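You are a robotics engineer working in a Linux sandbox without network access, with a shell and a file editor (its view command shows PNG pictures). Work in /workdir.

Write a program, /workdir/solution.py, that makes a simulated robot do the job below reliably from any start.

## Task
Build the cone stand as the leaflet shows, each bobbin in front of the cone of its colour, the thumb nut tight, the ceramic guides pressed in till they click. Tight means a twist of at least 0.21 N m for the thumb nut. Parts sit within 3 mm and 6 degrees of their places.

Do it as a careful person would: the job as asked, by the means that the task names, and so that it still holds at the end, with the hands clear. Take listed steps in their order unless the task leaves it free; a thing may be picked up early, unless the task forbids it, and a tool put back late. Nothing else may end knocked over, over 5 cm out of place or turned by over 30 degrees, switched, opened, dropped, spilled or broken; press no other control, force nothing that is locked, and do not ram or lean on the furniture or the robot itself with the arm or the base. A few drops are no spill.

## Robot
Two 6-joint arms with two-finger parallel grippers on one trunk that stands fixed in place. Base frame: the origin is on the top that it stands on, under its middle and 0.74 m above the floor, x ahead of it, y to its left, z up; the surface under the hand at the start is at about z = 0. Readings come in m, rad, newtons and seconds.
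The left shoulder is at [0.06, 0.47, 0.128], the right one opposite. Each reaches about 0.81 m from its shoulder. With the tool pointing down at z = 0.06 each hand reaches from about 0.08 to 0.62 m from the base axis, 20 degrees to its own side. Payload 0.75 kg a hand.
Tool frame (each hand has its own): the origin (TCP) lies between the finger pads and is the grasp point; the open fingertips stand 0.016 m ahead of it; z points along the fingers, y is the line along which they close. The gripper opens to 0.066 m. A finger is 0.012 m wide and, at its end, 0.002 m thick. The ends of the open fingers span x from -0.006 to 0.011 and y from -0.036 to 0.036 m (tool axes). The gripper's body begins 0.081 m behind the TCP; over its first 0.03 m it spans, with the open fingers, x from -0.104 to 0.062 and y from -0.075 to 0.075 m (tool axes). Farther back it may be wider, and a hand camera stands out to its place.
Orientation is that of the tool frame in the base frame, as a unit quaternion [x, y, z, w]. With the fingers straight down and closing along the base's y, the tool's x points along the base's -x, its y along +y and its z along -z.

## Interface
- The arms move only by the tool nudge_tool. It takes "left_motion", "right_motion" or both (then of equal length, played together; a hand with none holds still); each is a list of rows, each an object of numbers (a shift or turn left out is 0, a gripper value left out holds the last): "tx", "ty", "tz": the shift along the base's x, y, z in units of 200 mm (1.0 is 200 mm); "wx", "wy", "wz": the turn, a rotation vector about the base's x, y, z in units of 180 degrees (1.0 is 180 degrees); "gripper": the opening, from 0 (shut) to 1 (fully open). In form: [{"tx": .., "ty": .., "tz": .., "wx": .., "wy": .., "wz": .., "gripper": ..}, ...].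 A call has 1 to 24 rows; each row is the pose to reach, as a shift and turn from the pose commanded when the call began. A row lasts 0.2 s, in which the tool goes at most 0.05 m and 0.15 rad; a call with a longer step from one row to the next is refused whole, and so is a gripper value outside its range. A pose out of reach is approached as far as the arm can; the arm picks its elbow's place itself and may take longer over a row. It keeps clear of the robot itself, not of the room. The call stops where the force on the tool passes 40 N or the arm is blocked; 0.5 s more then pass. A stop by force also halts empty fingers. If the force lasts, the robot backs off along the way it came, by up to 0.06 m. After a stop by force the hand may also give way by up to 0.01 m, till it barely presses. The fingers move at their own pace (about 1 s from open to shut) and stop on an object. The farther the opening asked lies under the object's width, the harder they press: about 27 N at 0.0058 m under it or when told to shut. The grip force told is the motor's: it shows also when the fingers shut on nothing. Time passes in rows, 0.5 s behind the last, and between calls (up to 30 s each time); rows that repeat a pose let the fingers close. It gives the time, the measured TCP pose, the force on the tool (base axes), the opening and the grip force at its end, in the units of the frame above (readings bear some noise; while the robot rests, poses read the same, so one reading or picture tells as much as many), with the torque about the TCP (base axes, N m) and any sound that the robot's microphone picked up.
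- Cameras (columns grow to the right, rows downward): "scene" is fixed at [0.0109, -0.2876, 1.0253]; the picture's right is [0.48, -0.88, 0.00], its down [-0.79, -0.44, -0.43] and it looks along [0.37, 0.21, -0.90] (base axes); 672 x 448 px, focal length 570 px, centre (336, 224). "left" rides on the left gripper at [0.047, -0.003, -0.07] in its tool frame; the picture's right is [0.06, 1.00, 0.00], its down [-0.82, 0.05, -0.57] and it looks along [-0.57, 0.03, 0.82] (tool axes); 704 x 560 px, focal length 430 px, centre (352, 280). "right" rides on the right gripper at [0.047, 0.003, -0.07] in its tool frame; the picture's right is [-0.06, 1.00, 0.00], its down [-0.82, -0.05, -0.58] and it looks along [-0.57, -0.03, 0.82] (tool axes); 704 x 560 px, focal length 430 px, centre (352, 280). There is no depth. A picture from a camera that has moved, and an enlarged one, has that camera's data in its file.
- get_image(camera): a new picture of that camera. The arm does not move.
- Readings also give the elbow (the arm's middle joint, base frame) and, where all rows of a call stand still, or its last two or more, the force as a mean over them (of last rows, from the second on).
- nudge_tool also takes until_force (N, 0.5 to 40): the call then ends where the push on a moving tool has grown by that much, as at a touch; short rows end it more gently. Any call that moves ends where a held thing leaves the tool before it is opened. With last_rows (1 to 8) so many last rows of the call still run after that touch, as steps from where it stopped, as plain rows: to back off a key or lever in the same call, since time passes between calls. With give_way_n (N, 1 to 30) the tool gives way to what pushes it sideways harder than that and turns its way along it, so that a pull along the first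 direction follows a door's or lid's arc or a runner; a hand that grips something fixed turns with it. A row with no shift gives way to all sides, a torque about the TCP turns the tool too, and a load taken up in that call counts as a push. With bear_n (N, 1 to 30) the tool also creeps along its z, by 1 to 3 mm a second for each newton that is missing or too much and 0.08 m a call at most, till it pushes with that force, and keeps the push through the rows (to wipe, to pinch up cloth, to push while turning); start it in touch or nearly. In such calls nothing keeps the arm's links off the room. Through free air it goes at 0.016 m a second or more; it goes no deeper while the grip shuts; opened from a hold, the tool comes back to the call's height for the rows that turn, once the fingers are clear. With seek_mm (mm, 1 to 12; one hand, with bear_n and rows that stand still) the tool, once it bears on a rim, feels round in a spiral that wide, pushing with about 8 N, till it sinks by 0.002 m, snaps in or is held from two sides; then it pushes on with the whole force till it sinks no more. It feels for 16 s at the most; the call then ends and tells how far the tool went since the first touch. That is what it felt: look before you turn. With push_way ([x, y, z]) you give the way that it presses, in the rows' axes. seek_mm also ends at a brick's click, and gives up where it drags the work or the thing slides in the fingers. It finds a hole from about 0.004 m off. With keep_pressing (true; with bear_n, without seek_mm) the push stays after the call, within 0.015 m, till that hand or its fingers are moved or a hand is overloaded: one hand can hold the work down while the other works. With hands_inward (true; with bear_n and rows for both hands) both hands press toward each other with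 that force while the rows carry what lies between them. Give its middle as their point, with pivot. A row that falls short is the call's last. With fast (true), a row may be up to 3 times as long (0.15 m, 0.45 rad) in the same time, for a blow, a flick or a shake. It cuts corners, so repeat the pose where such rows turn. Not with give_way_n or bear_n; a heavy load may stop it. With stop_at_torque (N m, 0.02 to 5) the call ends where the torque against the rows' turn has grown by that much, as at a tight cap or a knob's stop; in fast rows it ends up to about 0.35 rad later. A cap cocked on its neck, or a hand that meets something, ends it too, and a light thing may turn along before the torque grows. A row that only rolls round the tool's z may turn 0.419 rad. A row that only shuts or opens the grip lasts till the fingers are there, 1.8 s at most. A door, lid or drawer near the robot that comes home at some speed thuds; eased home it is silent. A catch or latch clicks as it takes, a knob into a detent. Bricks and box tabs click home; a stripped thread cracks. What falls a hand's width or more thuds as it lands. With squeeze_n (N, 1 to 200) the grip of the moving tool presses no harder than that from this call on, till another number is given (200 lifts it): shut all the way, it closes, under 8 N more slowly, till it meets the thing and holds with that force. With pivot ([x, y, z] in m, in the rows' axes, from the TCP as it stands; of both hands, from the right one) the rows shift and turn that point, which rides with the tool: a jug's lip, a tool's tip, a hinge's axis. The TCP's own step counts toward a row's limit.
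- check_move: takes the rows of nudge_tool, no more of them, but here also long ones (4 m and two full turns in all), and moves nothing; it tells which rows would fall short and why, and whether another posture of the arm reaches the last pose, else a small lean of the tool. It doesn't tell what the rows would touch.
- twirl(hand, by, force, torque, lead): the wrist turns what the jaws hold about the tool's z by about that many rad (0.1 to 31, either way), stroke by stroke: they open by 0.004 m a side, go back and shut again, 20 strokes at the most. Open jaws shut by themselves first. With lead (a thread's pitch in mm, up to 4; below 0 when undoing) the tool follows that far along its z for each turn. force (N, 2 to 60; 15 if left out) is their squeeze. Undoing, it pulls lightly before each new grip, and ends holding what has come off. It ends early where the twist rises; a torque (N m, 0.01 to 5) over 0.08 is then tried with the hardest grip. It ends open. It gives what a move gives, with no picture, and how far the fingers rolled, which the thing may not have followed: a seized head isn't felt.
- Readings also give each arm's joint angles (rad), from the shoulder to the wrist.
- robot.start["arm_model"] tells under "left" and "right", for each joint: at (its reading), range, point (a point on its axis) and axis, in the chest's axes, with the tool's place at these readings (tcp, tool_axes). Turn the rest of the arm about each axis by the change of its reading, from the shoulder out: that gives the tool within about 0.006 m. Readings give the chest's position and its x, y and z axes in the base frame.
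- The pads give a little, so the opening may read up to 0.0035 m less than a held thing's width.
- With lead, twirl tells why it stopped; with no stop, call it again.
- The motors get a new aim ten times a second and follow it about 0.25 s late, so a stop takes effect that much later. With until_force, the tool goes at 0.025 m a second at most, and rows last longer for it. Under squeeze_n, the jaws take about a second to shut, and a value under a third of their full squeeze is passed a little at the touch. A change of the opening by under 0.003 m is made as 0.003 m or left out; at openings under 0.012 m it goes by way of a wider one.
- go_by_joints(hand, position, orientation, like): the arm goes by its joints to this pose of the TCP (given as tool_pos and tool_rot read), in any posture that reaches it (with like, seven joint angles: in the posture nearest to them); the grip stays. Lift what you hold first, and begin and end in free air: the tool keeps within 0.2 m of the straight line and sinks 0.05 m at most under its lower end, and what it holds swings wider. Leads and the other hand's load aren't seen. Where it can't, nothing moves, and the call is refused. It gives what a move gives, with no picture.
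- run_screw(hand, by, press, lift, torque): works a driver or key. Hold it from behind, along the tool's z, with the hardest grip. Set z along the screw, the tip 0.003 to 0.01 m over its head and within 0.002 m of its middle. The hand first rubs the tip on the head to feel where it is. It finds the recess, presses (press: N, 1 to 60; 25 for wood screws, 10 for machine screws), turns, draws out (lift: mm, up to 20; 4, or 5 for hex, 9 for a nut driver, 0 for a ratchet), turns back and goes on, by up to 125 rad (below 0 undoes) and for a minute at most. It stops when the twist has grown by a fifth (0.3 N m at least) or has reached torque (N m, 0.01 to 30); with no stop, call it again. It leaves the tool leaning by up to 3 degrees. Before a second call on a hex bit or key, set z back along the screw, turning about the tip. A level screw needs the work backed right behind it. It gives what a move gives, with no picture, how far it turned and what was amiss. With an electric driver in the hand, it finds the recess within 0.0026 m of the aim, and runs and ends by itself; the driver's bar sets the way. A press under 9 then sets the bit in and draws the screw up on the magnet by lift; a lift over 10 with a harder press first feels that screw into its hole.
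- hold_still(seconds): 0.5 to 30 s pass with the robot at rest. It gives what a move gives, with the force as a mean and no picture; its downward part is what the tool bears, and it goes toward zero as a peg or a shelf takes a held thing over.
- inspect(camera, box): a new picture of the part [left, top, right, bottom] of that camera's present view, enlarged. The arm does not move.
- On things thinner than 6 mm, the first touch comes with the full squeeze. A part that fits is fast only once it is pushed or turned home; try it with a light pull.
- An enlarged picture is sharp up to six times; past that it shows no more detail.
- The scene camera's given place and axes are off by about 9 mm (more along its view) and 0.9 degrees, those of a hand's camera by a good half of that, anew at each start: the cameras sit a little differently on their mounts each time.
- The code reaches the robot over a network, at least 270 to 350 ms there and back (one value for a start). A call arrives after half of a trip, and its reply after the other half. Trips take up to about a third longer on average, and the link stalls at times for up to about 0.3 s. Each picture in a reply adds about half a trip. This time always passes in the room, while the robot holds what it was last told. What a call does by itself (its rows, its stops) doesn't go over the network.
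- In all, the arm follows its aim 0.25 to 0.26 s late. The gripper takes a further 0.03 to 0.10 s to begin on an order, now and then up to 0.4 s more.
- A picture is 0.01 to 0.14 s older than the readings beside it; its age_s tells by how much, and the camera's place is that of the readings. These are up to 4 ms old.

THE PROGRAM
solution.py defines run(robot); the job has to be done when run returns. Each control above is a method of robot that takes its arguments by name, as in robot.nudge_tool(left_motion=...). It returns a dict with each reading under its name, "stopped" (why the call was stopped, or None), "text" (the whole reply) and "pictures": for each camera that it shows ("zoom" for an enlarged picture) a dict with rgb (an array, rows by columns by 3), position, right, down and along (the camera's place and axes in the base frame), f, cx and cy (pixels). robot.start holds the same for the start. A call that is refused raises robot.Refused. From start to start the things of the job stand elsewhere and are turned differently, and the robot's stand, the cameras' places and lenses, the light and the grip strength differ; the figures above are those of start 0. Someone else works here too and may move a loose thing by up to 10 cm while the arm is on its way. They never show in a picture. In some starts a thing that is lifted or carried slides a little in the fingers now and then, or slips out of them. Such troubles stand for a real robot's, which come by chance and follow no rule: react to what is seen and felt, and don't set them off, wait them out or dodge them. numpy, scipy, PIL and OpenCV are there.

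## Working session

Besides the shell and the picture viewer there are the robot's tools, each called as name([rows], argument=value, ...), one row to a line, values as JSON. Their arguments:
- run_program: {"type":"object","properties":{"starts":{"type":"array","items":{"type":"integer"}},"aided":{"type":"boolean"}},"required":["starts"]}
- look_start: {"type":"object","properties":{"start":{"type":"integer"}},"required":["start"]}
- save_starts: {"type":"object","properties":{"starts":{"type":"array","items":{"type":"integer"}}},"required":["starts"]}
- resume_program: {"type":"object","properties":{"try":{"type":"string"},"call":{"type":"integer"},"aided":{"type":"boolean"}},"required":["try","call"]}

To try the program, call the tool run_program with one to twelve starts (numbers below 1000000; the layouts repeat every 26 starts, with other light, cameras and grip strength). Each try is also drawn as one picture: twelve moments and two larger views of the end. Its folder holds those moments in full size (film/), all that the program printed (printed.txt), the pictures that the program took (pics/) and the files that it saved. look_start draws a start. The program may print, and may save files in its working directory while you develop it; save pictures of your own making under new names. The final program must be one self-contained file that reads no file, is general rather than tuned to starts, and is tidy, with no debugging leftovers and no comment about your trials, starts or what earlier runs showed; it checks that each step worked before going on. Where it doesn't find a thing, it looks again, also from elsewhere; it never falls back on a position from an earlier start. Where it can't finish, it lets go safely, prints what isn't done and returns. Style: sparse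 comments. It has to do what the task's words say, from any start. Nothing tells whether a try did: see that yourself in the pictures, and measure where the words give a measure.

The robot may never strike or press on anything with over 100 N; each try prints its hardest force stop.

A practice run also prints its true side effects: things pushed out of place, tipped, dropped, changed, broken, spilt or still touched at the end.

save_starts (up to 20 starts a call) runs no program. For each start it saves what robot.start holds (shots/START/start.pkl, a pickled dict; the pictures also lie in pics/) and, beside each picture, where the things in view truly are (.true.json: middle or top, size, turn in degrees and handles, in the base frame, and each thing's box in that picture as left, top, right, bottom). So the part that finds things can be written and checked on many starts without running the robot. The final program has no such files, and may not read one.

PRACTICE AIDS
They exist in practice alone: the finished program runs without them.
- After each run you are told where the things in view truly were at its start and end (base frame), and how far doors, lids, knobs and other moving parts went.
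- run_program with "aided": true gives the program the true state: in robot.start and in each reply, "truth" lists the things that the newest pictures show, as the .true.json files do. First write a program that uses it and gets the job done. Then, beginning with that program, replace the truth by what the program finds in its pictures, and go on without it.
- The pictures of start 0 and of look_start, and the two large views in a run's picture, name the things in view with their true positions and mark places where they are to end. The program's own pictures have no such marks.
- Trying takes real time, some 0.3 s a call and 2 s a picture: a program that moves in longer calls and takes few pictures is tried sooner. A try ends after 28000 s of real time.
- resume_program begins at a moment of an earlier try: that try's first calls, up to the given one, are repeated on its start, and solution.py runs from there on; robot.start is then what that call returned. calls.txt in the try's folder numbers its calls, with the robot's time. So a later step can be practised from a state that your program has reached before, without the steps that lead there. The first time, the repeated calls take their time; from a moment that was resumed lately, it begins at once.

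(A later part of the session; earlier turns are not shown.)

View /workdir/v/a.png

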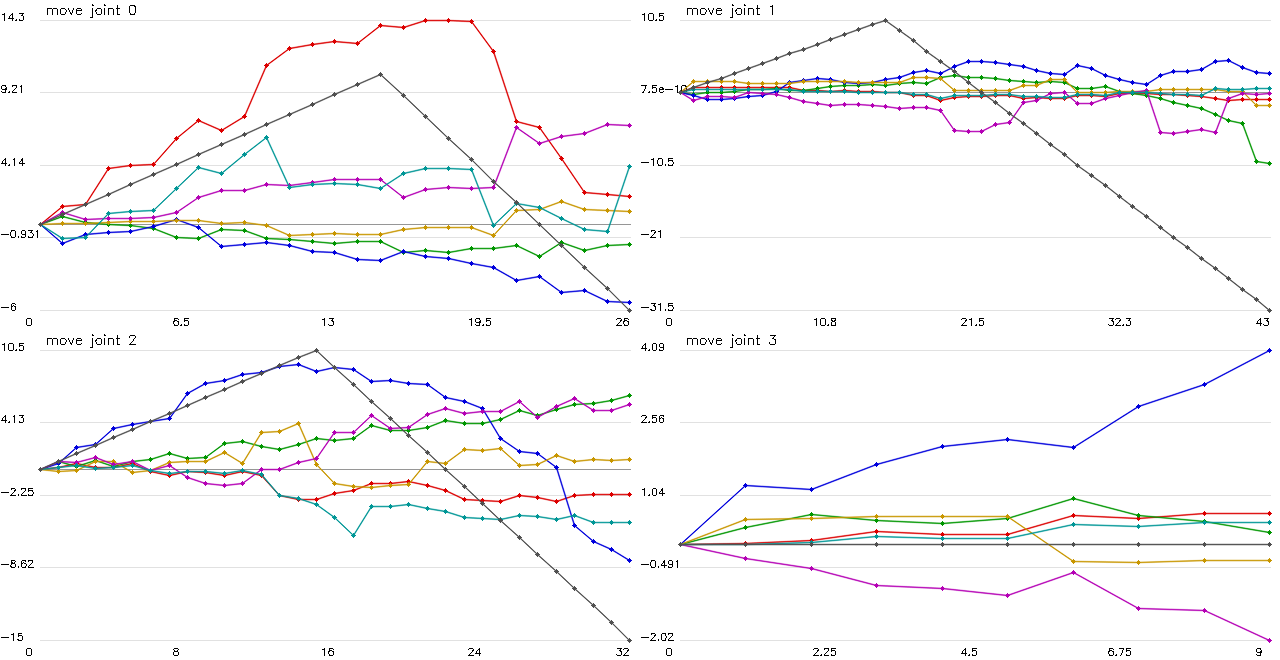

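```bash
cd /workdir && ls && ls src dev runs && wc -l src/*.py dev/*.py
```

```text
dev
pics
runs
shots
solution.py
src
start0
v
dev:
__pycache__
build.py
dims.py
e1.py
fk.py
geo0.py
mont.py
plot.py
t1.py
t2.py
t3.py
t4.py
t5.py
t6.py
vis.py
xl.py

runs:
003_start3
004_start0
005_start0
006_start0
006_start26
006_start52
007_start1
007_start4
008_start4

src:
__pycache__
a_geom.py
c_vision.py
d_arm.py
  222 src/a_geom.py
  247 src/c_vision.py
  141 src/d_arm.py
    5 dev/build.py
   50 dev/dims.py
   18 dev/e1.py
   21 dev/fk.py
   31 dev/geo0.py
   14 dev/mont.py
   19 dev/plot.py
   19 dev/t1.py
    7 dev/t2.py
   23 dev/t3.py
   29 dev/t4.py
   41 dev/t5.py
   18 dev/t6.py
   24 dev/vis.py
   81 dev/xl.py
 1010 total
```

```bash
cd /workdir && cat src/a_geom.py src/c_vision.py
```

```text
"""Builds the cone stand with two arms, steering by model fits in the hand cameras."""
import cv2
import numpy as np
from scipy.spatial.transform import Rotation

MM = 1e-3
DEG = np.pi / 180
EX, EY, EZ = np.eye(3)


# ---------------------------------------------------------------- poses

def unit(v):
    return v / np.maximum(np.linalg.norm(v, axis=-1, keepdims=True), 1e-12)


def norm(v):
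    return float(np.linalg.norm(v))


def wrap(a, period=2 * np.pi):
    return (a + period / 2) % period - period / 2


def rot(v):
    return cv2.Rodrigues(np.array(v, float))[0]


def rotvec(R):
    return Rotation.from_matrix(R).as_rotvec()


def pose(p=(0, 0, 0), R=None):
    T = np.eye(4)
    T[:3, 3] = p
    if R is not None:
        T[:3, :3] = R
    return T


def inv(T):
    return pose(-T[:3, :3].T @ T[:3, 3], T[:3, :3].T)


def apply(T, P):
    return np.asarray(P) @ T[:3, :3].T + T[:3, 3]


def shifted(T, d):
    """Shifts by d[:3] and turns by d[3:] about the pose's own origin, in the outer axes."""
    return pose(T[:3, 3] + d[:3], rot(d[3:]) @ T[:3, :3])


def gap(A, B):
    """The step that takes B to A."""
    return np.r_[A[:3, 3] - B[:3, 3], rotvec(A[:3, :3] @ B[:3, :3].T)]


def flat_pose(x, y, z, yaw=0.0):
    return pose((x, y, z), rot(EZ * yaw))


def yaw_of(T):
    return float(np.arctan2(T[1, 0], T[0, 0]))


def turn_onto(a, b):
    axis = np.cross(a, b)
    angle = np.arctan2(norm(axis), a @ b)
    if norm(axis) < 1e-9:
        axis = np.cross(a, EX if abs(a[0]) < 0.9 else EY)
    return rot(unit(axis) * angle)


def angle_between(a, b):
    return float(np.arctan2(norm(np.cross(a, b)), a @ b))


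# ---------------------------------------------------------------- solids

class Lathe:
    """A solid of revolution about z. Profile rows are (radius, height, edge weight) in mm, run anticlockwise."""

    def __init__(self, profile, at=(0, 0, 0)):
        rows = np.array(profile, float)
        self.r, self.z, self.weight = rows[:, 0] * MM, rows[:, 1] * MM, rows[:, 2]
        self.at = np.array(at, float) * MM
        self.dr, self.dz = np.roll(self.r, -1) - self.r, np.roll(self.z, -1) - self.z
        self.centre = self.at + EZ * (self.z.max() + self.z.min()) / 2
        self.radius = np.hypot(self.r.max(), np.ptp(self.z) / 2)

    def edges(self, eye, step):
        eye = eye - self.at
        out = []
        for r, z, w in zip(self.r, self.z, self.weight):
            if w > 0:
                a = np.linspace(0, 2 * np.pi, int(np.clip(2 * np.pi * r / step, 14, 72)), endpoint=False)
                c, s, o = np.cos(a), np.sin(a), np.ones_like(a)
                out.append(np.c_[r * c, r * s, z * o, -s, c, 0 * o, w * o])
        away, bearing = np.hypot(eye[0], eye[1]), np.arctan2(eye[1], eye[0])
        for r, z, dr, dz in zip(self.r, self.z, self.dr, self.dz):
            if dz < 2.5 * MM:
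                continue
            cosine = (r + dr / dz * (eye[2] - z)) / max(away, 1e-9)
            if abs(cosine) < 0.97:
                n = int(np.clip(dz / step, 1, 40))
                t = (np.arange(n) + 0.5) / n
                for a in (bearing + np.arccos(cosine), bearing - np.arccos(cosine)):
                    c, s = np.cos(a), np.sin(a)
                    along = unit(np.array([dr * c, dr * s, dz]))
                    out.append(np.c_[(r + dr * t) * c, (r + dr * t) * s, z + dz * t, np.tile(along, (n, 1)), np.ones(n)])
        out = np.vstack(out) if out else np.zeros((0, 7))
        out[:, :3] += self.at
        return out

    def hit(self, eye, D):
        """For rays eye + t D: the least t at which they meet the solid."""
        e = eye - self.at
        a2, b2, c2 = (D[:, :2] ** 2).sum(1)[:, None], (D[:, :2] @ e[:2])[:, None], e[:2] @ e[:2]
        dz = D[:, 2:3]
        steep = np.abs(self.dz) > 1e-6
        k = self.dr[steep] / self.dz[steep]
        r0 = self.r[steep] + k * (e[2] - self.z[steep])
        a, b, c = a2 - (k * dz) ** 2, b2 - r0 * k * dz, c2 - r0 ** 2
        best = np.full(len(D), np.inf)
        with np.errstate(all='ignore'):
            root = np.sqrt(b * b - a * c)
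            for t in ((-b - root) / a, (-b + root) / a):
                s = (e[2] + t * dz - self.z[steep]) / self.dz[steep]
                best = np.minimum(best, np.where((s >= 0) & (s <= 1) & (t > 0), t, np.inf).min(1))
            if not steep.all():
                t = (self.z[~steep] - e[2]) / dz
                s = (np.sqrt(a2 * t * t + 2 * b2 * t + c2) - self.r[~steep]) / self.dr[~steep]
                best = np.minimum(best, np.where((s >= 0) & (s <= 1) & (t > 0), t, np.inf).min(1))
        return best


class Box:
    """A block with rounded edges, in mm. Weights are those of its outline, its inner creases and its foot."""

    def __init__(self, low, high, rounding=0.0, weights=(1, 0.5, 0.5)):
        low, high = np.array(low, float) * MM, np.array(high, float) * MM
        self.centre, self.half = (low + high) / 2, (high - low) / 2
        self.rounding, self.weights = rounding * MM, weights
        self.radius = norm(self.half)

    def edges(self, eye, step):
        eye = eye - self.centre
        core = self.half - self.rounding
        out = [np.zeros((0, 7))]
        for k in range(3):
            i, j = (k + 1) % 3, (k + 2) % 3
            if core[k] < 1.2 * MM:
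                continue
            n = int(np.clip(2 * core[k] / step, 1, 40))
            for si in (-1, 1):
                for sj in (-1, 1):
                    u, v = si * eye[i] - core[i], sj * eye[j] - core[j]
                    faces = int(u > self.rounding) + int(v > self.rounding)
                    if faces == 0:
                        continue
                    foot = (i == 2 and si < 0) or (j == 2 and sj < 0)
                    w = self.weights[2 if foot else faces - 1]
                    if w == 0:
                        continue
                    normal = unit(np.array([1.0, 1.0] if faces == 2 else [abs(v), abs(u)]))
                    rows = np.zeros((n, 7))
                    rows[:, k] = ((np.arange(n) + 0.5) / n * 2 - 1) * core[k]
                    rows[:, i] = si * (core[i] + self.rounding * normal[0])
                    rows[:, j] = sj * (core[j] + self.rounding * normal[1])
                    rows[:, 3 + k], rows[:, 6] = 1, w
                    out.append(rows)
        out = np.vstack(out)
        out[:, :3] += self.centre
        return out

    def hit(self, eye, D):
        half = self.half - 0.45 * self.rounding
        with np.errstate(all='ignore'):
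            a, b = (self.centre - half - eye) / D, (self.centre + half - eye) / D
        near, far = np.minimum(a, b).max(1), np.maximum(a, b).min(1)
        return np.where((near < far) & (near > 0), near, np.inf)


class Wire:
    """A chain of straight edges that hides nothing, in mm."""

    def __init__(self, *points):
        self.points = np.array(points, float) * MM
        self.centre = self.points.mean(0)
        self.radius = float(np.linalg.norm(self.points - self.centre, axis=1).max())

    def edges(self, eye, step):
        out = []
        for a, b in zip(self.points[:-1], self.points[1:]):
            n = int(np.clip(norm(b - a) / step, 1, 25))
            t = (np.arange(n)[:, None] + 0.5) / n
            out.append(np.c_[a + t * (b - a), np.tile(unit(b - a), (n, 1)), np.ones(n)])
        return np.vstack(out)

    def hit(self, eye, D):
        return np.full(len(D), np.inf)


class Shape:
    def __init__(self, *solids, marks=()):
        self.solids, self.marks = solids, marks
        self.centre = np.mean([s.centre for s in solids], 0)
        self.radius = max(norm(s.centre - self.centre) + s.radius for s in solids)

    def edges(self, eye, depth_step):
        return np.vstack([s.edges(eye, depth_step * norm(eye - s.centre)) for s in self.solids + tuple(self.marks)])

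    def hit(self, eye, D):
        best = np.full(len(D), np.inf)
        length2 = (D * D).sum(1)
        for s in self.solids:
            c = s.centre - eye
            close = np.flatnonzero(c @ c - (D @ c) ** 2 / length2 < s.radius ** 2)
            if len(close):
                best[close] = np.minimum(best[close], s.hit(eye, D[close]))
        return best
# ---------------------------------------------------------------- pictures

class Body:
    """A shape at a pose. `spread` (6 x k) spans how far the pose may be off; held bodies ride with the camera."""

    def __init__(self, shape, T, spread=None, held=False, traced=True):
        self.shape, self.T, self.held, self.traced = shape, T.copy(), held, traced
        self.spread = np.zeros((6, 0)) if spread is None else spread
        self.support, self.seen, self.info = 0.0, 0, None


def spread_of(shift, turn=0.0):
    """Standard deviations along and about the outer axes, in mm and degrees."""
    s = np.r_[np.ones(3) * shift * MM, np.ones(3) * turn * DEG]
    return np.diag(s)[:, s > 0]


class View:
    BINS = 8

    def __init__(self, picture, T=None):
        self.rgb = np.ascontiguousarray(picture['rgb'])
        self.h, self.w = self.rgb.shape[:2]
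        self.f, self.c = picture['f'], np.array([picture['cx'], picture['cy']]) - 0.5
        self.T = camera_pose(picture) if T is None else T.copy()
        self.blocked = np.zeros((self.h, self.w), bool)
        self.smooth = cv2.GaussianBlur(np.log(self.rgb.astype(np.float32) + 40), (0, 0), 0.8)
        self.gx = cv2.Sobel(self.smooth, cv2.CV_32F, 1, 0, scale=1 / 8)
        self.gy = cv2.Sobel(self.smooth, cv2.CV_32F, 0, 1, scale=1 / 8)
        self.floor = max(0.004, 1.6 * float(np.median(np.sqrt((self.gx[::3, ::3] ** 2 + self.gy[::3, ::3] ** 2).sum(2)))))
        self.maps = None

    def project(self, P):
        C = (np.asarray(P) - self.T[:3, 3]) @ self.T[:3, :3]
        return self.f * C[..., :2] / np.maximum(C[..., 2:], 1e-4) + self.c

    def rays(self, uv):
        d = (np.asarray(uv, float) - self.c) / self.f
        return np.concatenate([d, np.ones_like(d[..., :1])], -1) @ self.T[:3, :3].T

    def on_level(self, uv, z):
        d = self.rays(uv)
        return self.T[:3, 3] + d * (z - self.T[2, 3]) / np.minimum(d[..., 2:], -1e-3)

    def clear(self, uv, margin=3):
        x, y = np.rint(uv[..., 0]).astype(int), np.rint(uv[..., 1]).astype(int)
        inside = (x >= margin) & (x < self.w - margin) & (y >= margin) & (y < self.h - margin)
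        return inside & ~self.blocked[np.clip(y, 0, self.h - 1), np.clip(x, 0, self.w - 1)]

    def distances(self):
        """Per edge direction, the distance in pixels to the nearest edge that runs that way."""
        if self.maps is None:
            xx, xy, yy = (self.gx ** 2).sum(2), (self.gx * self.gy).sum(2), (self.gy ** 2).sum(2)
            phi = 0.5 * np.arctan2(2 * xy, xx - yy)
            size = np.sqrt(0.5 * (xx + yy + np.hypot(2 * xy, xx - yy))) * (300 / self.floor)
            size = np.minimum(size, 30000)
            edge = cv2.Canny((size * np.cos(phi)).astype(np.int16), (size * np.sin(phi)).astype(np.int16),
                             500, 1000, L2gradient=True) > 0
            ys, xs = np.nonzero(edge & ~self.blocked)
            self.maps = np.empty((self.BINS, self.h, self.w), np.float32)
            for k in range(self.BINS):
                near = np.abs(wrap(phi[ys, xs] - k * np.pi / self.BINS, np.pi)) < 0.9 * np.pi / self.BINS
                empty = np.ones((self.h, self.w), np.uint8)
                empty[ys[near], xs[near]] = 0
                self.maps[k] = np.minimum(cv2.distanceTransform(empty, cv2.DIST_L2, 3), 99)
        return self.maps

    def nearness(self, uv, normal, width):
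        """How near each model point lies to an edge of its direction, 0 to 1."""
        k = np.rint(np.arctan2(normal[..., 1], normal[..., 0]) / np.pi * self.BINS).astype(int) % self.BINS
        x, y = np.rint(uv[..., 0]).astype(int), np.rint(uv[..., 1]).astype(int)
        d = self.distances()[k, np.clip(y, 0, self.h - 1), np.clip(x, 0, self.w - 1)]
        return np.where(self.clear(uv, 1), 1 / (1 + (d / width) ** 2), 0.3)

    def edges_across(self, uv, normal, reach):
        """Along each normal: offsets of the edges found there and their strengths, 0 to 1."""
        d = np.arange(-reach - 1, reach + 1.01, 0.5, dtype=np.float32)
        at = (uv[:, None] + d[None, :, None] * normal[:, None]).astype(np.float32)
        gx, gy = (cv2.remap(g, at, None, cv2.INTER_CUBIC, borderMode=cv2.BORDER_REPLICATE) for g in (self.gx, self.gy))
        nx, ny = normal[:, None, None, 0], normal[:, None, None, 1]
        g = np.sqrt(((gx * nx + gy * ny) ** 2).sum(2))
        side = np.sqrt(((gy * nx - gx * ny) ** 2).sum(2))
        a, b, c = g[:, :-2], g[:, 1:-1], g[:, 2:]
        peak = (b >= a) & (b > c) & (side[:, 1:-1] < 0.6 * b + 0.5 * self.floor)
        offset = d[1:-1] + 0.25 * (a - c) / np.minimum(a - 2 * b + c, -1e-9) * peak
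        b = np.maximum(b - 0.6 * self.floor, 0)
        return offset, peak * b / (b + 3 * self.floor)


def camera_pose(picture):
    R = np.column_stack([picture['right'], picture['down'], picture['along']])
    u, _, vt = np.linalg.svd(R)
    return pose(picture['position'], u @ vt)


def first_hit(bodies, eye, D):
    best = np.full(len(D), np.inf)
    length2 = (D * D).sum(1)
    for b in bodies:
        c = apply(b.T, b.shape.centre) - eye
        close = np.flatnonzero(c @ c - (D @ c) ** 2 / length2 < b.shape.radius ** 2)
        if len(close):
            best[close] = np.minimum(best[close], b.shape.hit(apply(inv(b.T), eye), D[close] @ b.T[:3, :3]))
    return best


def trace(view, bodies, step=6):
    """The edge points of the bodies that the view shows: place, tangent, weight and owner."""
    eye = view.T[:3, 3]
    found = [np.zeros((0, 8))]
    for i, b in enumerate(bodies):
        if b.traced:
            e = b.shape.edges(apply(inv(b.T), eye), step / view.f)
            P = apply(b.T, e[:, :3])
            keep = view.clear(view.project(P)) & ((P - eye) @ view.T[:3, 2] > 0.02)
            found.append(np.c_[P, e[:, 3:6] @ b.T[:3, :3].T, e[:, 6], np.full(len(e), i)][keep])
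    e = np.vstack(found)
    D = e[:, :3] - eye
    depth = np.linalg.norm(D, axis=1)
    across = np.cross(D, e[:, 3:6]) / depth[:, None]
    shown = np.linalg.norm(across, axis=1) > 0.25
    across = unit(across) * (depth * 0.7 / view.f)[:, None]
    limit = 1 - (1.5 * MM + 2 * depth / view.f) / depth
    both = first_hit(bodies, eye, np.vstack([D + across, D - across])).reshape(2, -1)
    e = e[shown & (both.max(0) > limit)]
    return e[:, :3], e[:, 3:6], e[:, 6], e[:, 7].astype(int)


class Fit:
    """Moves the camera and the loose bodies, within their spreads, till the model's edges lie on the picture's."""

    def __init__(self, view, bodies, spread=None):
        self.view, self.bodies = view, bodies
        self.spread = np.zeros((6, 0)) if spread is None else spread
        self.start = view.T.copy(), [b.T.copy() for b in bodies]
        ends = np.cumsum([0, self.spread.shape[1]] + [b.spread.shape[1] for b in bodies])
        self.slots = [slice(a, b) for a, b in zip(ends[:-1], ends[1:])]
        self.z = np.zeros(ends[-1])
        self.score, self.cov = 0.0, np.eye(len(self.z))

    def put(self, z):
        self.z = z
        self.view.T = shifted(self.start[0], self.spread @ z[self.slots[0]])
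        carry = self.view.T @ inv(self.start[0])
        for b, T, slot in zip(self.bodies, self.start[1], self.slots[1:]):
            b.T = shifted(T, b.spread @ z[slot])
            if b.held:
                b.T = carry @ b.T

    def sample(self, step):
        self.P, self.tangent, self.weight, self.owner = trace(self.view, self.bodies, step)
        self.local = np.zeros_like(self.P)
        for i in np.unique(self.owner):
            self.local[self.owner == i] = apply(inv(self.bodies[i].T), self.P[self.owner == i])

    def linearise(self):
        """Picture places, normals and the motion of each point with each unknown."""
        view, P = self.view, self.P
        for i in np.unique(self.owner):
            P[self.owner == i] = apply(self.bodies[i].T, self.local[self.owner == i])
        R, eye = view.T[:3, :3], view.T[:3, 3]
        C = (P - eye) @ R
        lens = (R.T[None, :2] - C[:, :2, None] / C[:, 2, None, None] * R[:, 2]) * (view.f / C[:, 2])[:, None, None]
        t = unit(np.einsum('nij,nj->ni', lens, self.tangent))
        J = np.zeros((len(P), 2, len(self.z)))

        def motion(rows, origin):
            return np.concatenate([lens[rows], np.cross((P[rows] - origin)[:, None], lens[rows])], 2)

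        for i in np.unique(self.owner):
            b, rows = self.bodies[i], self.owner == i
            if b.spread.shape[1]:
                J[rows, :, self.slots[i + 1]] = motion(rows, b.T[:3, 3]) @ b.spread
            if not b.held:
                J[rows, :, self.slots[0]] = -motion(rows, eye) @ self.spread
        return view.project(P), np.c_[-t[:, 1], t[:, 0]], J

    def search(self, count=400, rounds=6):
        """A coarse search by chance over the whole spread. Returns a few different good guesses."""
        self.sample(9)
        if len(self.P) < 8:
            return [self.z]
        uv, normal, J = self.linearise()
        rng = np.random.default_rng(len(uv))
        pick = rng.permutation(len(uv))[:220]
        uv, normal, J, w = uv[pick], normal[pick], J[pick], self.weight[pick] / self.weight[pick].sum()
        gain, axes = np.linalg.eigh(np.einsum('nik,nil->kl', J, J) / len(uv))
        gain = np.sqrt(np.maximum(gain, 1e-9))
        Z = rng.normal(size=(3 * count, len(self.z))) * 1.2 * (gain > 1.5) @ axes.T
        Z[0] = 0
        first = np.clip(0.22 * gain.max(), 2.0, 12)
        for width in np.geomspace(first, 1.5, rounds):
            moved = uv + (Z @ J.reshape(-1, len(self.z)).T).reshape(len(Z), -1, 2)
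            score = self.view.nearness(moved, normal, width) @ w - 0.002 * ((Z + self.z) ** 2).sum(1)
            best = Z[np.argsort(-score)[:count // 10]]
            jitter = np.minimum(0.8 * width / gain, 0.7) * rng.normal(size=(count, len(self.z))) @ axes.T
            Z = np.vstack([best, best[(rng.random(count) ** 2 * len(best)).astype(int)] + jitter])
        guesses = []
        for z in best:
            if len(guesses) < 3 and all(norm((z - other) @ axes * gain) > 3 for other in guesses):
                guesses.append(z)
        return [self.z + z for z in guesses]

    def refine(self, widths=(3, 2, 1.4, 1, 0.8, 0.7)):
        for n, width in enumerate(widths):
            if n % 3 == 0:
                self.sample(6)
            if len(self.P) < 6:
                self.score = 0.0
                for b in self.bodies:
                    b.support, b.seen = 0.0, 0
                return self
            uv, normal, J = self.linearise()
            A = np.einsum('ni,nik->nk', normal, J)
            offset, strength = self.view.edges_across(uv, normal, np.ceil(2.5 * width + 1))
            dz, rows = np.zeros_like(self.z), np.arange(len(uv))
            for _ in range(3):
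                like = strength ** 2 / (1 + ((offset - (A @ dz)[:, None]) / (1.3 * width)) ** 2) ** 2
                k = like.argmax(1)
                w = self.weight * like[rows, k] / 1.0 ** 2
                H = (A.T * w) @ A + np.eye(len(dz))
                dz = np.linalg.solve(H, A.T @ (w * offset[rows, k]) - self.z)
            self.put(self.z + dz)
        self.miss = offset[rows, k] - A @ dz
        self.uv, self.normal = uv + J @ dz, normal
        self.match = (strength > 0.2).astype(float) * np.exp(-0.5 * ((offset - (A @ dz)[:, None]) / 1.0) ** 2)
        self.match = self.match.max(1)
        self.cov = np.linalg.inv(H)
        for i, b in enumerate(self.bodies):
            rows = self.owner == i
            b.seen = float(self.weight[rows].sum())
            b.support = float(self.match[rows] @ self.weight[rows] / (b.seen + 2))
        self.score = float(self.match @ self.weight / (self.weight.sum() + 2))
        return self

    def solve(self, count=400):
        results = []
        for z in self.search(count):
            self.put(z)
            self.refine((3, 2, 1.2))
            results.append((self.score - 0.002 * self.z @ self.z, self.z))
        self.put(max(results, key=lambda r: r[0])[1])
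        return self.refine((1.5, 1, 0.7))

    def camera_cov(self):
        s = self.slots[0]
        return self.spread @ self.cov[s, s] @ self.spread.T
```

```bash
cd /workdir && cat src/d_arm.py dev/geo0.py dev/build.py dev/xl.py dev/vis.py
```

```text
# ---------------------------------------------------------------- arms

class Trouble(Exception):
    """A step did not go as planned."""


class Arm:
    """One arm. Joint angles are as read; `offset` and `mount` turn them into true tool and camera poses."""

    JOINTS = [0, 1, 3, 4, 5, 6]
    FULL = 0.066

    def __init__(self, robot, name):
        self.robot, self.name = robot, name
        model, chest = robot.start['arm_model'][name], np.array(robot.start['chest position'])
        self.at = np.array(model['at'])[self.JOINTS]
        self.limits = np.array(model['range'])[self.JOINTS]
        self.points = np.array(model['point'])[self.JOINTS] + chest
        self.axes = unit(np.array(model['axis'])[self.JOINTS])
        self.home = pose(model['tcp'] + chest, Rotation.from_matrix(np.transpose(model['tool_axes'])).as_matrix())
        self.shoulder = self.points[1]
        self.q = self.at.copy()
        self.read(robot.start)
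        self.command = self.fk(self.q)
        self.read_mount = inv(self.home) @ camera_pose(robot.start['pictures'][name])
        self.offset, self.mount = np.zeros(6), self.read_mount.copy()
        self.bias = np.zeros(6)
        self.friction = np.array([3.5, 16, 8, 4, 4, 3]) * 1e-3
        self.last_way = np.zeros(6)

    def chain(self, q):
        T, origins, axes = np.eye(4), [], []
        for p, a, turn in zip(self.points, self.axes, q - self.at):
            origins.append(T[:3, :3] @ p + T[:3, 3])
            axes.append(T[:3, :3] @ a)
            R = rot(a * turn)
            T = T @ pose(p - R @ p, R)
        return T @ self.home, np.array(origins), np.array(axes)

    def fk(self, q):
        return self.chain(q)[0]

    def jacobian(self, q, point=None):
        T, origins, axes = self.chain(q)
        return np.vstack([np.cross(axes, (T[:3, 3] if point is None else point) - origins).T, axes.T])

    def ik(self, T, q):
        for _ in range(25):
            now, origins, axes = self.chain(q)
            e = gap(T, now)
            if norm(e) < 1e-5:
                return q
            J = np.vstack([np.cross(axes, now[:3, 3] - origins).T, axes.T])
            step = np.linalg.solve(J.T @ J + 1e-5 * np.eye(6), J.T @ e)
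            q = q + step * min(1, 0.5 / norm(step))
        return None

    def joints_for(self, T, seed=None):
        """The readings at which the tool truly stands at T, or None where it can't."""
        q = self.ik(T, (self.q if seed is None else seed) + self.offset)
        if q is None:
            return None
        q = q - self.offset
        low, high = self.limits[:, 0] + 0.06, self.limits[:, 1] - 0.06
        low[2] = 0.5
        return q if (q > low).all() and (q < high).all() else None

    @property
    def tool(self):
        return self.fk(self.q + self.offset)

    def read(self, reply):
        key = self.name + '_'
        T = pose(reply[key + 'tool_pos'], Rotation.from_quat(reply[key + 'tool_rot']).as_matrix())
        coarse = np.array(reply[key + 'joint angles'])[self.JOINTS]
        weight = np.r_[np.full(3, 1 / 0.1e-3), np.full(3, 1 / 0.7e-3)]
        J = self.jacobian(coarse) * weight[:, None]
        self.q = coarse + np.linalg.solve(J.T @ J + np.eye(6) / 1e-3 ** 2, J.T @ (gap(T, self.fk(coarse)) * weight))
        self.opening, self.force = reply[key + 'opening'], np.array(reply[key + 'ft_force'])
        self.text = reply['text']

    def path(self, poses, step=0.035, turn=0.11):
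        """Joint readings along straight lines through the poses."""
        T0, q, out = self.tool, self.q, []
        for T1 in poses:
            d = gap(T1, T0)
            n = int(max(1, np.ceil(norm(d[:3]) / step), np.ceil(norm(d[3:]) / turn)))
            for i in range(1, n + 1):
                q = self.joints_for(shifted(T0, d * i / n), q)
                if q is None:
                    raise Trouble(f'the {self.name} arm cannot reach {np.round(T1[:3, 3], 3)}')
                out.append(q)
            T0 = T1
        return out

    def send(self, aims, grip=None, **options):
        """Plays joint aims as rows. Returns why it stopped, or None."""
        poses, last = [], self.command
        for q in aims:
            T = self.fk(q)
            d = gap(T, last)
            n = int(max(1, np.ceil(norm(d[:3]) / 0.049), np.ceil(norm(d[3:]) / 0.147)))
            poses += [shifted(last, d * i / n) for i in range(1, n + 1)]
            last = T
        while poses:
            rows = []
            for T in poses[:24]:
                d = gap(T, self.command)
                if rows and norm(d[3:]) > 2.6:
                    break
                row = dict(zip(('tx', 'ty', 'tz', 'wx', 'wy', 'wz'), map(float, np.r_[d[:3] / 0.2, d[3:] / np.pi])))
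                if grip is not None:
                    row['gripper'] = float(np.clip(grip / self.FULL, 0, 1))
                rows.append(row)
            reply = self.robot.nudge_tool(**{self.name + '_motion': rows}, **options)
            self.command, poses = poses[len(rows) - 1], poses[len(rows):]
            self.read(reply)
            if reply['stopped']:
                self.command = self.fk(self.q + self.bias)
                return reply['stopped']
        return None

    def follow(self, path, grip=None, hold=1, relax=1, learn=True, **options):
        """Follows joint readings, leading each joint by its friction, and learns how far it trailed."""
        before = self.q
        aims, way, q0 = [], np.zeros(6), self.q
        for q in path:
            way = np.where(np.abs(q - q0) > 2e-4, np.clip((q - q0) / 7e-4, -1, 1), way)
            aims.append(q + self.bias + self.friction * way)
            q0 = q
        aims += [aims[-1]] * hold + [path[-1] + self.bias + 0.5 * self.friction * way] * relax
        stopped = self.send(aims, grip, **options)
        if learn and not stopped:
            miss = np.clip(path[-1] - self.q, -0.02, 0.02)
            near = np.abs(path[-1] - before).max() < 0.08
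            turned = near & (way * self.last_way < -0.5)
            change = np.clip(self.friction + 0.4 * miss * way * turned, 1.5e-3, 0.03) - self.friction
            self.friction += change
            self.bias += (miss - change * way) * np.where(np.abs(way) > 0.99, 0.9, 0.5)
            self.last_way = np.where(np.abs(way) > 0.99, way, self.last_way)
        return stopped
G=dict(pz=14.1,mat=1,pr=4.6,mi=1.4,bx=68,by=10,bz=32,br0=15,br1=13,bh=5.25,sh=14.3,si=7.3,px=26,py=-45,pr_=2.6,ptop=30,
  lx0=-125,lx1=115,ly0=-125,ly1=125,sb=13.5,sbz=31,
  cr0=25,cr1=18.5,cz1=70,cz2=73,ct=9.5,ch=6, dri=26,dz=4,dh=5.6, fh=5.7, hr=9.5,hh=5.5,
  rx0=-115,rx1=115,ry0=-120,ry1=120,mb=16.6,mbz=39,gb=9,gbz=18,gy1=25,gy2=80,ax=68,ah=5.3,aq=5.7,ax1=12,
  nh=4.3,nz=7,wh=4.5,bbh=3,bbi=6,bbo=12,gr=8,gz=16.2,gs=4.8,gh=7.5,gi=4,railx=25,raily=30,railw=4,m1=201,m2=209,mq=5,ms=4)
def shapes(g):
    g=type('G',(),g)
    boss=lambda x:Lathe([(g.bh,g.pz,0),(g.br0,g.pz,.5),(g.br1,g.bz-.5,.7),(g.br1-.5,g.bz,0),(g.bh+.6,g.bz,0),(g.bh,g.bz-.6,1)],(x,g.by,0))
    pin=lambda x:Lathe([(0,g.pz,0),(g.pr_,g.pz,.3),(g.pr_,g.ptop-1,0),(g.pr_-.9,g.ptop,.5),(0,g.ptop,0)],(x,g.py,0))
    s,i,y=g.sh,g.si,g.by
    S={}
    S['base']=Shape(Box((-120,-65,g.mat),(120,65,g.pz),g.pr,(1,0,.3)),Box((-120+g.mi,-65+g.mi,0),(120-g.mi,65-g.mi,g.mat),0,(0,0,.5)),
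      boss(-g.bx),boss(g.bx),pin(-g.px),pin(g.px),
      Box((-s,y-s,g.pz),(-i,y+s,42),.8),Box((i,y-s,g.pz),(s,y+s,42),.8),Box((-i,y-s,g.pz),(i,y-i,42),.8),Box((-i,y+i,g.pz),(i,y+s,42),.8))
    blk=lambda x,y,h,z:Box((x-h,y-h,9),(x+h,y+h,z),.7,(1,.7,.7))
    S['ltray']=Shape(Box((g.lx0,g.ly0,0),(g.lx1,g.ly1,9),1,(1,.5,.5)),blk(-5,-90,g.sb,g.sbz),blk(75,-90,g.sb,g.sbz))
    S['rtray']=Shape(Box((g.rx0,g.ry0,0),(g.rx1,g.ry1,9),1,(1,.5,.5)),blk(75,-70,g.mb,g.mbz),blk(0,g.gy1,g.gb,g.gbz),blk(0,g.gy2,g.gb,g.gbz),
        *[Box((-75-g.railx,y-g.railw,9),(-75+g.railx,y+g.railw,17),.7) for y in(-g.raily,g.raily)])
    S['spindle']=Shape(Lathe([(0,0,0),(4,0,0),(5,1,0),(5,104,0),(4,105,1),(0,105,0)]))
    S['cone']=Shape(Lathe([(14,0,0),(g.cr0-2,0,0),(g.cr0,2,.5),(g.cr1,g.cz1,.3),(g.ct,g.cz2,1),(g.ct,82,1),(g.ch,82,1)]))
    S['dish']=Shape(Lathe([(g.dh,0,0),(29,0,1),(29,11,1),(g.dri,11,.7),(g.dri,g.dz,.3),(g.dh,g.dz,.5)]))
    S['felt']=Shape(Lathe([(g.fh,0,0),(24,0,1),(24,6,1),(g.fh,6,1)]))
    S['holder']=Shape(Lathe([(g.hh,0,0),(14,0,1),(g.hr,36,1),(g.hh,36,1)]))
    S['nut']=Shape(Lathe([(g.nh,0,0),(10,0,0),(10,g.nz,0),(16,g.nz,1),(16,18,1),(g.nh,18,1)]))
    S['washer']=Shape(Lathe([(g.wh,0,0),(12,0,1),(12,4,1),(g.wh,4,1)]))
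    S['bobbin']=Shape(Lathe([(g.bbh,0,0),(13,0,1),(13,1,0),(12,1,0),(12,10,0),(13,10,0),(13,11,1),(g.bbi,11,.7),(g.bbh,11,.7)]))
    S['guide']=Shape(Lathe([(2,0,0),(g.gs,0,1),(g.gs,g.gh,0),(g.gr,g.gh,1),(g.gr,g.gz-.5,1),(g.gi,g.gz,.7),(2,g.gz-2,.7)]))
    q=g.aq
    S['arm']=Shape(Box((-82,-12,0),(82,12,9),.4,(1,1,1)),marks=[Lathe([(g.ah,9,1),(g.ah,9,0)],(x,0,0)) for x in(-g.ax,g.ax)]+[Box((-q,-q,9),(q,q,9),0,(1,1,1))])
    S['mast']=Shape(Box((-7,-7,0),(7,7,g.m1),.5,(1,1,1)),Box((-g.mq,-g.mq,g.m1),(g.mq,g.mq,g.m2),.3),Lathe([(0,g.m2,0),(g.ms,g.m2,0),(g.ms,224,0),(g.ms-.8,225,1),(0,225,0)]))
    return S
import glob,sys
src='\n\n'.join(open(f).read() for f in sorted(glob.glob('/workdir/src/*.py')))
if len(sys.argv)>1:
    src+='\n\n'+'\n'.join(open(a).read() for a in sys.argv[1:])
open('/workdir/solution.py','w').write(src)
"""exploration helpers"""
import numpy as np, pickle, os, time
from scipy.spatial.transform import Rotation as Rot
def Rz(a): return Rot.from_rotvec([0,0,a]).as_matrix()
def Ry(a): return Rot.from_rotvec([0,a,0]).as_matrix()
DOWN=np.diag([-1.,1,-1])
def ori(yaw=0,tilt=0):
    """yaw: heading of -tool x; tilt>0: fingers lean toward heading"""
    return Rz(np.radians(yaw))@Ry(-np.radians(tilt))@DOWN
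class X:
    def __init__(s,robot):
        s.r=robot; s.last=robot.start; s.log=[]; s.pics=[]
        s.cmd={h:s.pose(h) for h in('left','right')}
    def pose(s,h):
        return np.array(s.last[h+'_tool_pos']),Rot.from_quat(s.last[h+'_tool_rot']).as_matrix()
    def note(s,r,tag=''):
        if 'left_tool_pos' in r: s.last=r
        s.log.append((tag,{k:v for k,v in r.items() if k not in('pictures','text')},{h:(c[0].copy(),c[1].copy()) for h,c in s.cmd.items()}))
        return r
    def go(s,h,p=None,R=None,grip=None,lin=0.04,ang=0.12,hold=0,**kw):
        p0,R0=s.cmd[h]
        p=p0 if p is None else np.array(p,float); R=R0 if R is None else R
        dp=p-p0; rv=Rot.from_matrix(R@R0.T).as_rotvec()
        N=int(max(1,np.ceil(np.linalg.norm(dp)/lin),np.ceil(np.linalg.norm(rv)/ang)))
        k=0
        while k<N:
            n=min(N-k,24-hold)
            rows=[]
            for i in list(range(1,n+1))+[n]*hold:
                f=i/N
                d=dict(zip(('tx','ty','tz','wx','wy','wz'),map(float,np.r_[dp*f/.2,rv*f/np.pi])))
                if grip is not None: d['gripper']=float(grip)
                rows.append(d)
            k+=n
            r=s.r.nudge_tool(**{h+'_motion':rows},**kw)
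            s.cmd[h]=(p0+dp*k/N,Rot.from_rotvec(rv*k/N).as_matrix()@R0)
            s.note(r,'go')
            if r['stopped']:
                print('STOP',r['stopped']); s.cmd[h]=s.pose(h); break
        return r
    def still(s,t=0.5):
        return s.note(s.r.hold_still(seconds=t),'still')
    def pic(s,cam,box=None,tag=''):
        r=s.r.get_image(camera=cam) if box is None else s.r.inspect(camera=cam,box=[int(b) for b in box])
        p=dict(list(r['pictures'].values())[0]); p['cam']=cam; p['tag']=tag; p['truth']=r.get('truth'); p['zoom']=box
        p['read']={k:v for k,v in s.last.items() if k not in('pictures','text','truth')}
        s.pics.append(p); return p
    def look(s,h,target,dist,yaw,tilt,side=0.0):
        """put camera so that target is at dist, in the upper middle of the view"""
        R=ori(yaw,tilt); d=R@np.array([-np.sin(.35),0,np.cos(.35)])
        cam=np.array(target)-d*dist
        return cam-R@np.array([.047,0,-.07]),R
    def save(s):
        pickle.dump(dict(log=s.log,pics=s.pics,model=s.r.start.get('arm_model')),open('data.pkl','wb'))
    def show(s,h,tag=''):
        p,R=s.pose(h); c=s.cmd[h]
        print(tag,'t',s.last['t'],'p',np.round(p,4),'err mm',np.round((p-c[0])*1e3,1),'deg',np.round(np.degrees(Rot.from_matrix(R@c[1].T).as_rotvec()),1),'F',s.last[h+'_ft_force'],'T',s.last[h+'_torque'],'open',s.last[h+'_opening'],s.last[h+'_grip_force'])
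def proj(p,X):
    d=np.asarray(X)-p['position']; z=d@p['along']
    return np.array([p['cx']+p['f']*(d@p['right'])/z,p['cy']+p['f']*(d@p['down'])/z])
sys_path=__import__('sys').path.insert(0,'/workdir/src')
from a_geom import *
class Kin:
    def __init__(s,m):
        idx=[0,1,3,4,5,6]
        s.at=np.array(m['at'])[idx]; s.P=np.array(m['point'])[idx]+[0,0,0.128]; s.A=unit(np.array(m['axis'])[idx])
        s.T0=pose(np.array(m['tcp'])+[0,0,.128],Rot.from_matrix(np.array(m['tool_axes']).T).as_matrix())
    def fk(s,q,full=False):
        T=np.eye(4); o=[]
        for p,a,dq in zip(s.P,s.A,q-s.at):
            o.append((apply(T,p),T[:3,:3]@a)); R=rot(a*dq); T=T@pose(p-R@p,R)
        T=T@s.T0
        if not full: return T
        return T,np.array([np.r_[np.cross(a,T[:3,3]-p),a] for p,a in o]).T,o
    def ik(s,T,q):
        for _ in range(20):
            T1,J,o=s.fk(q,True); e=gap(T,T1); q=q+np.linalg.solve(J.T@J+1e-7*np.eye(6),J.T@e)
            if norm(e)<1e-7: break
        return q
def qread(r,h): return np.array(r[h+'_joint angles'])[[0,1,3,4,5,6]]
def Tread(r,h): return pose(r[h+'_tool_pos'],Rot.from_quat(r[h+'_tool_rot']).as_matrix())
import sys,pickle,time
for f in ('a_geom','c_vision'): exec(open(f'/workdir/src/{f}.py').read())
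def overlay(view,bodies,scale=1,fit=None,crop=None,gamma=0.8):
    im=(255*(view.rgb[:,:,::-1]/255.)**gamma).astype(np.uint8)
    if fit is not None and hasattr(fit,'uv'): uv,m=fit.uv,fit.match
    else:
        P,t,w,o=trace(view,bodies,4); uv=view.project(P); m=np.ones(len(uv))
    if crop is not None:
        x0,y0,x1,y1=[int(c) for c in crop]; x0=max(x0,0); y0=max(y0,0); im=im[y0:y1,x0:x1]; uv=uv-[x0,y0]
    im=cv2.resize(im,None,fx=scale,fy=scale,interpolation=cv2.INTER_CUBIC)
    for p,mm in zip(uv,m):
        q=(p+.5)*scale-.5
        cv2.circle(im,(int(q[0]*16),int(q[1]*16)),12,(0,255,0) if mm>.5 else (255,0,255),-1,cv2.LINE_AA,4)
    return np.ascontiguousarray(im[::-1,::-1])
def montage(ims,nc=2,name='/workdir/v/a.png'):
    H=max(i.shape[0] for i in ims); W=max(i.shape[1] for i in ims)
    ims=[cv2.copyMakeBorder(i,0,H-i.shape[0],0,W-i.shape[1],0) for i in ims]
    while len(ims)%nc: ims.append(ims[0]*0)
    cv2.imwrite(name,np.vstack([np.hstack(ims[i:i+nc]) for i in range(0,len(ims),nc)]))
def darkmask(v):
    m=(cv2.GaussianBlur(v.rgb.max(2),(0,0),2)<45).astype(np.uint8)
    n,l,st,_=cv2.connectedComponentsWithStats(m)
    m=np.isin(l,[i for i in range(1,n) if st[i,4]>6000]).astype(np.uint8)
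    return cv2.dilate(m,np.ones((11,11)))>0
```

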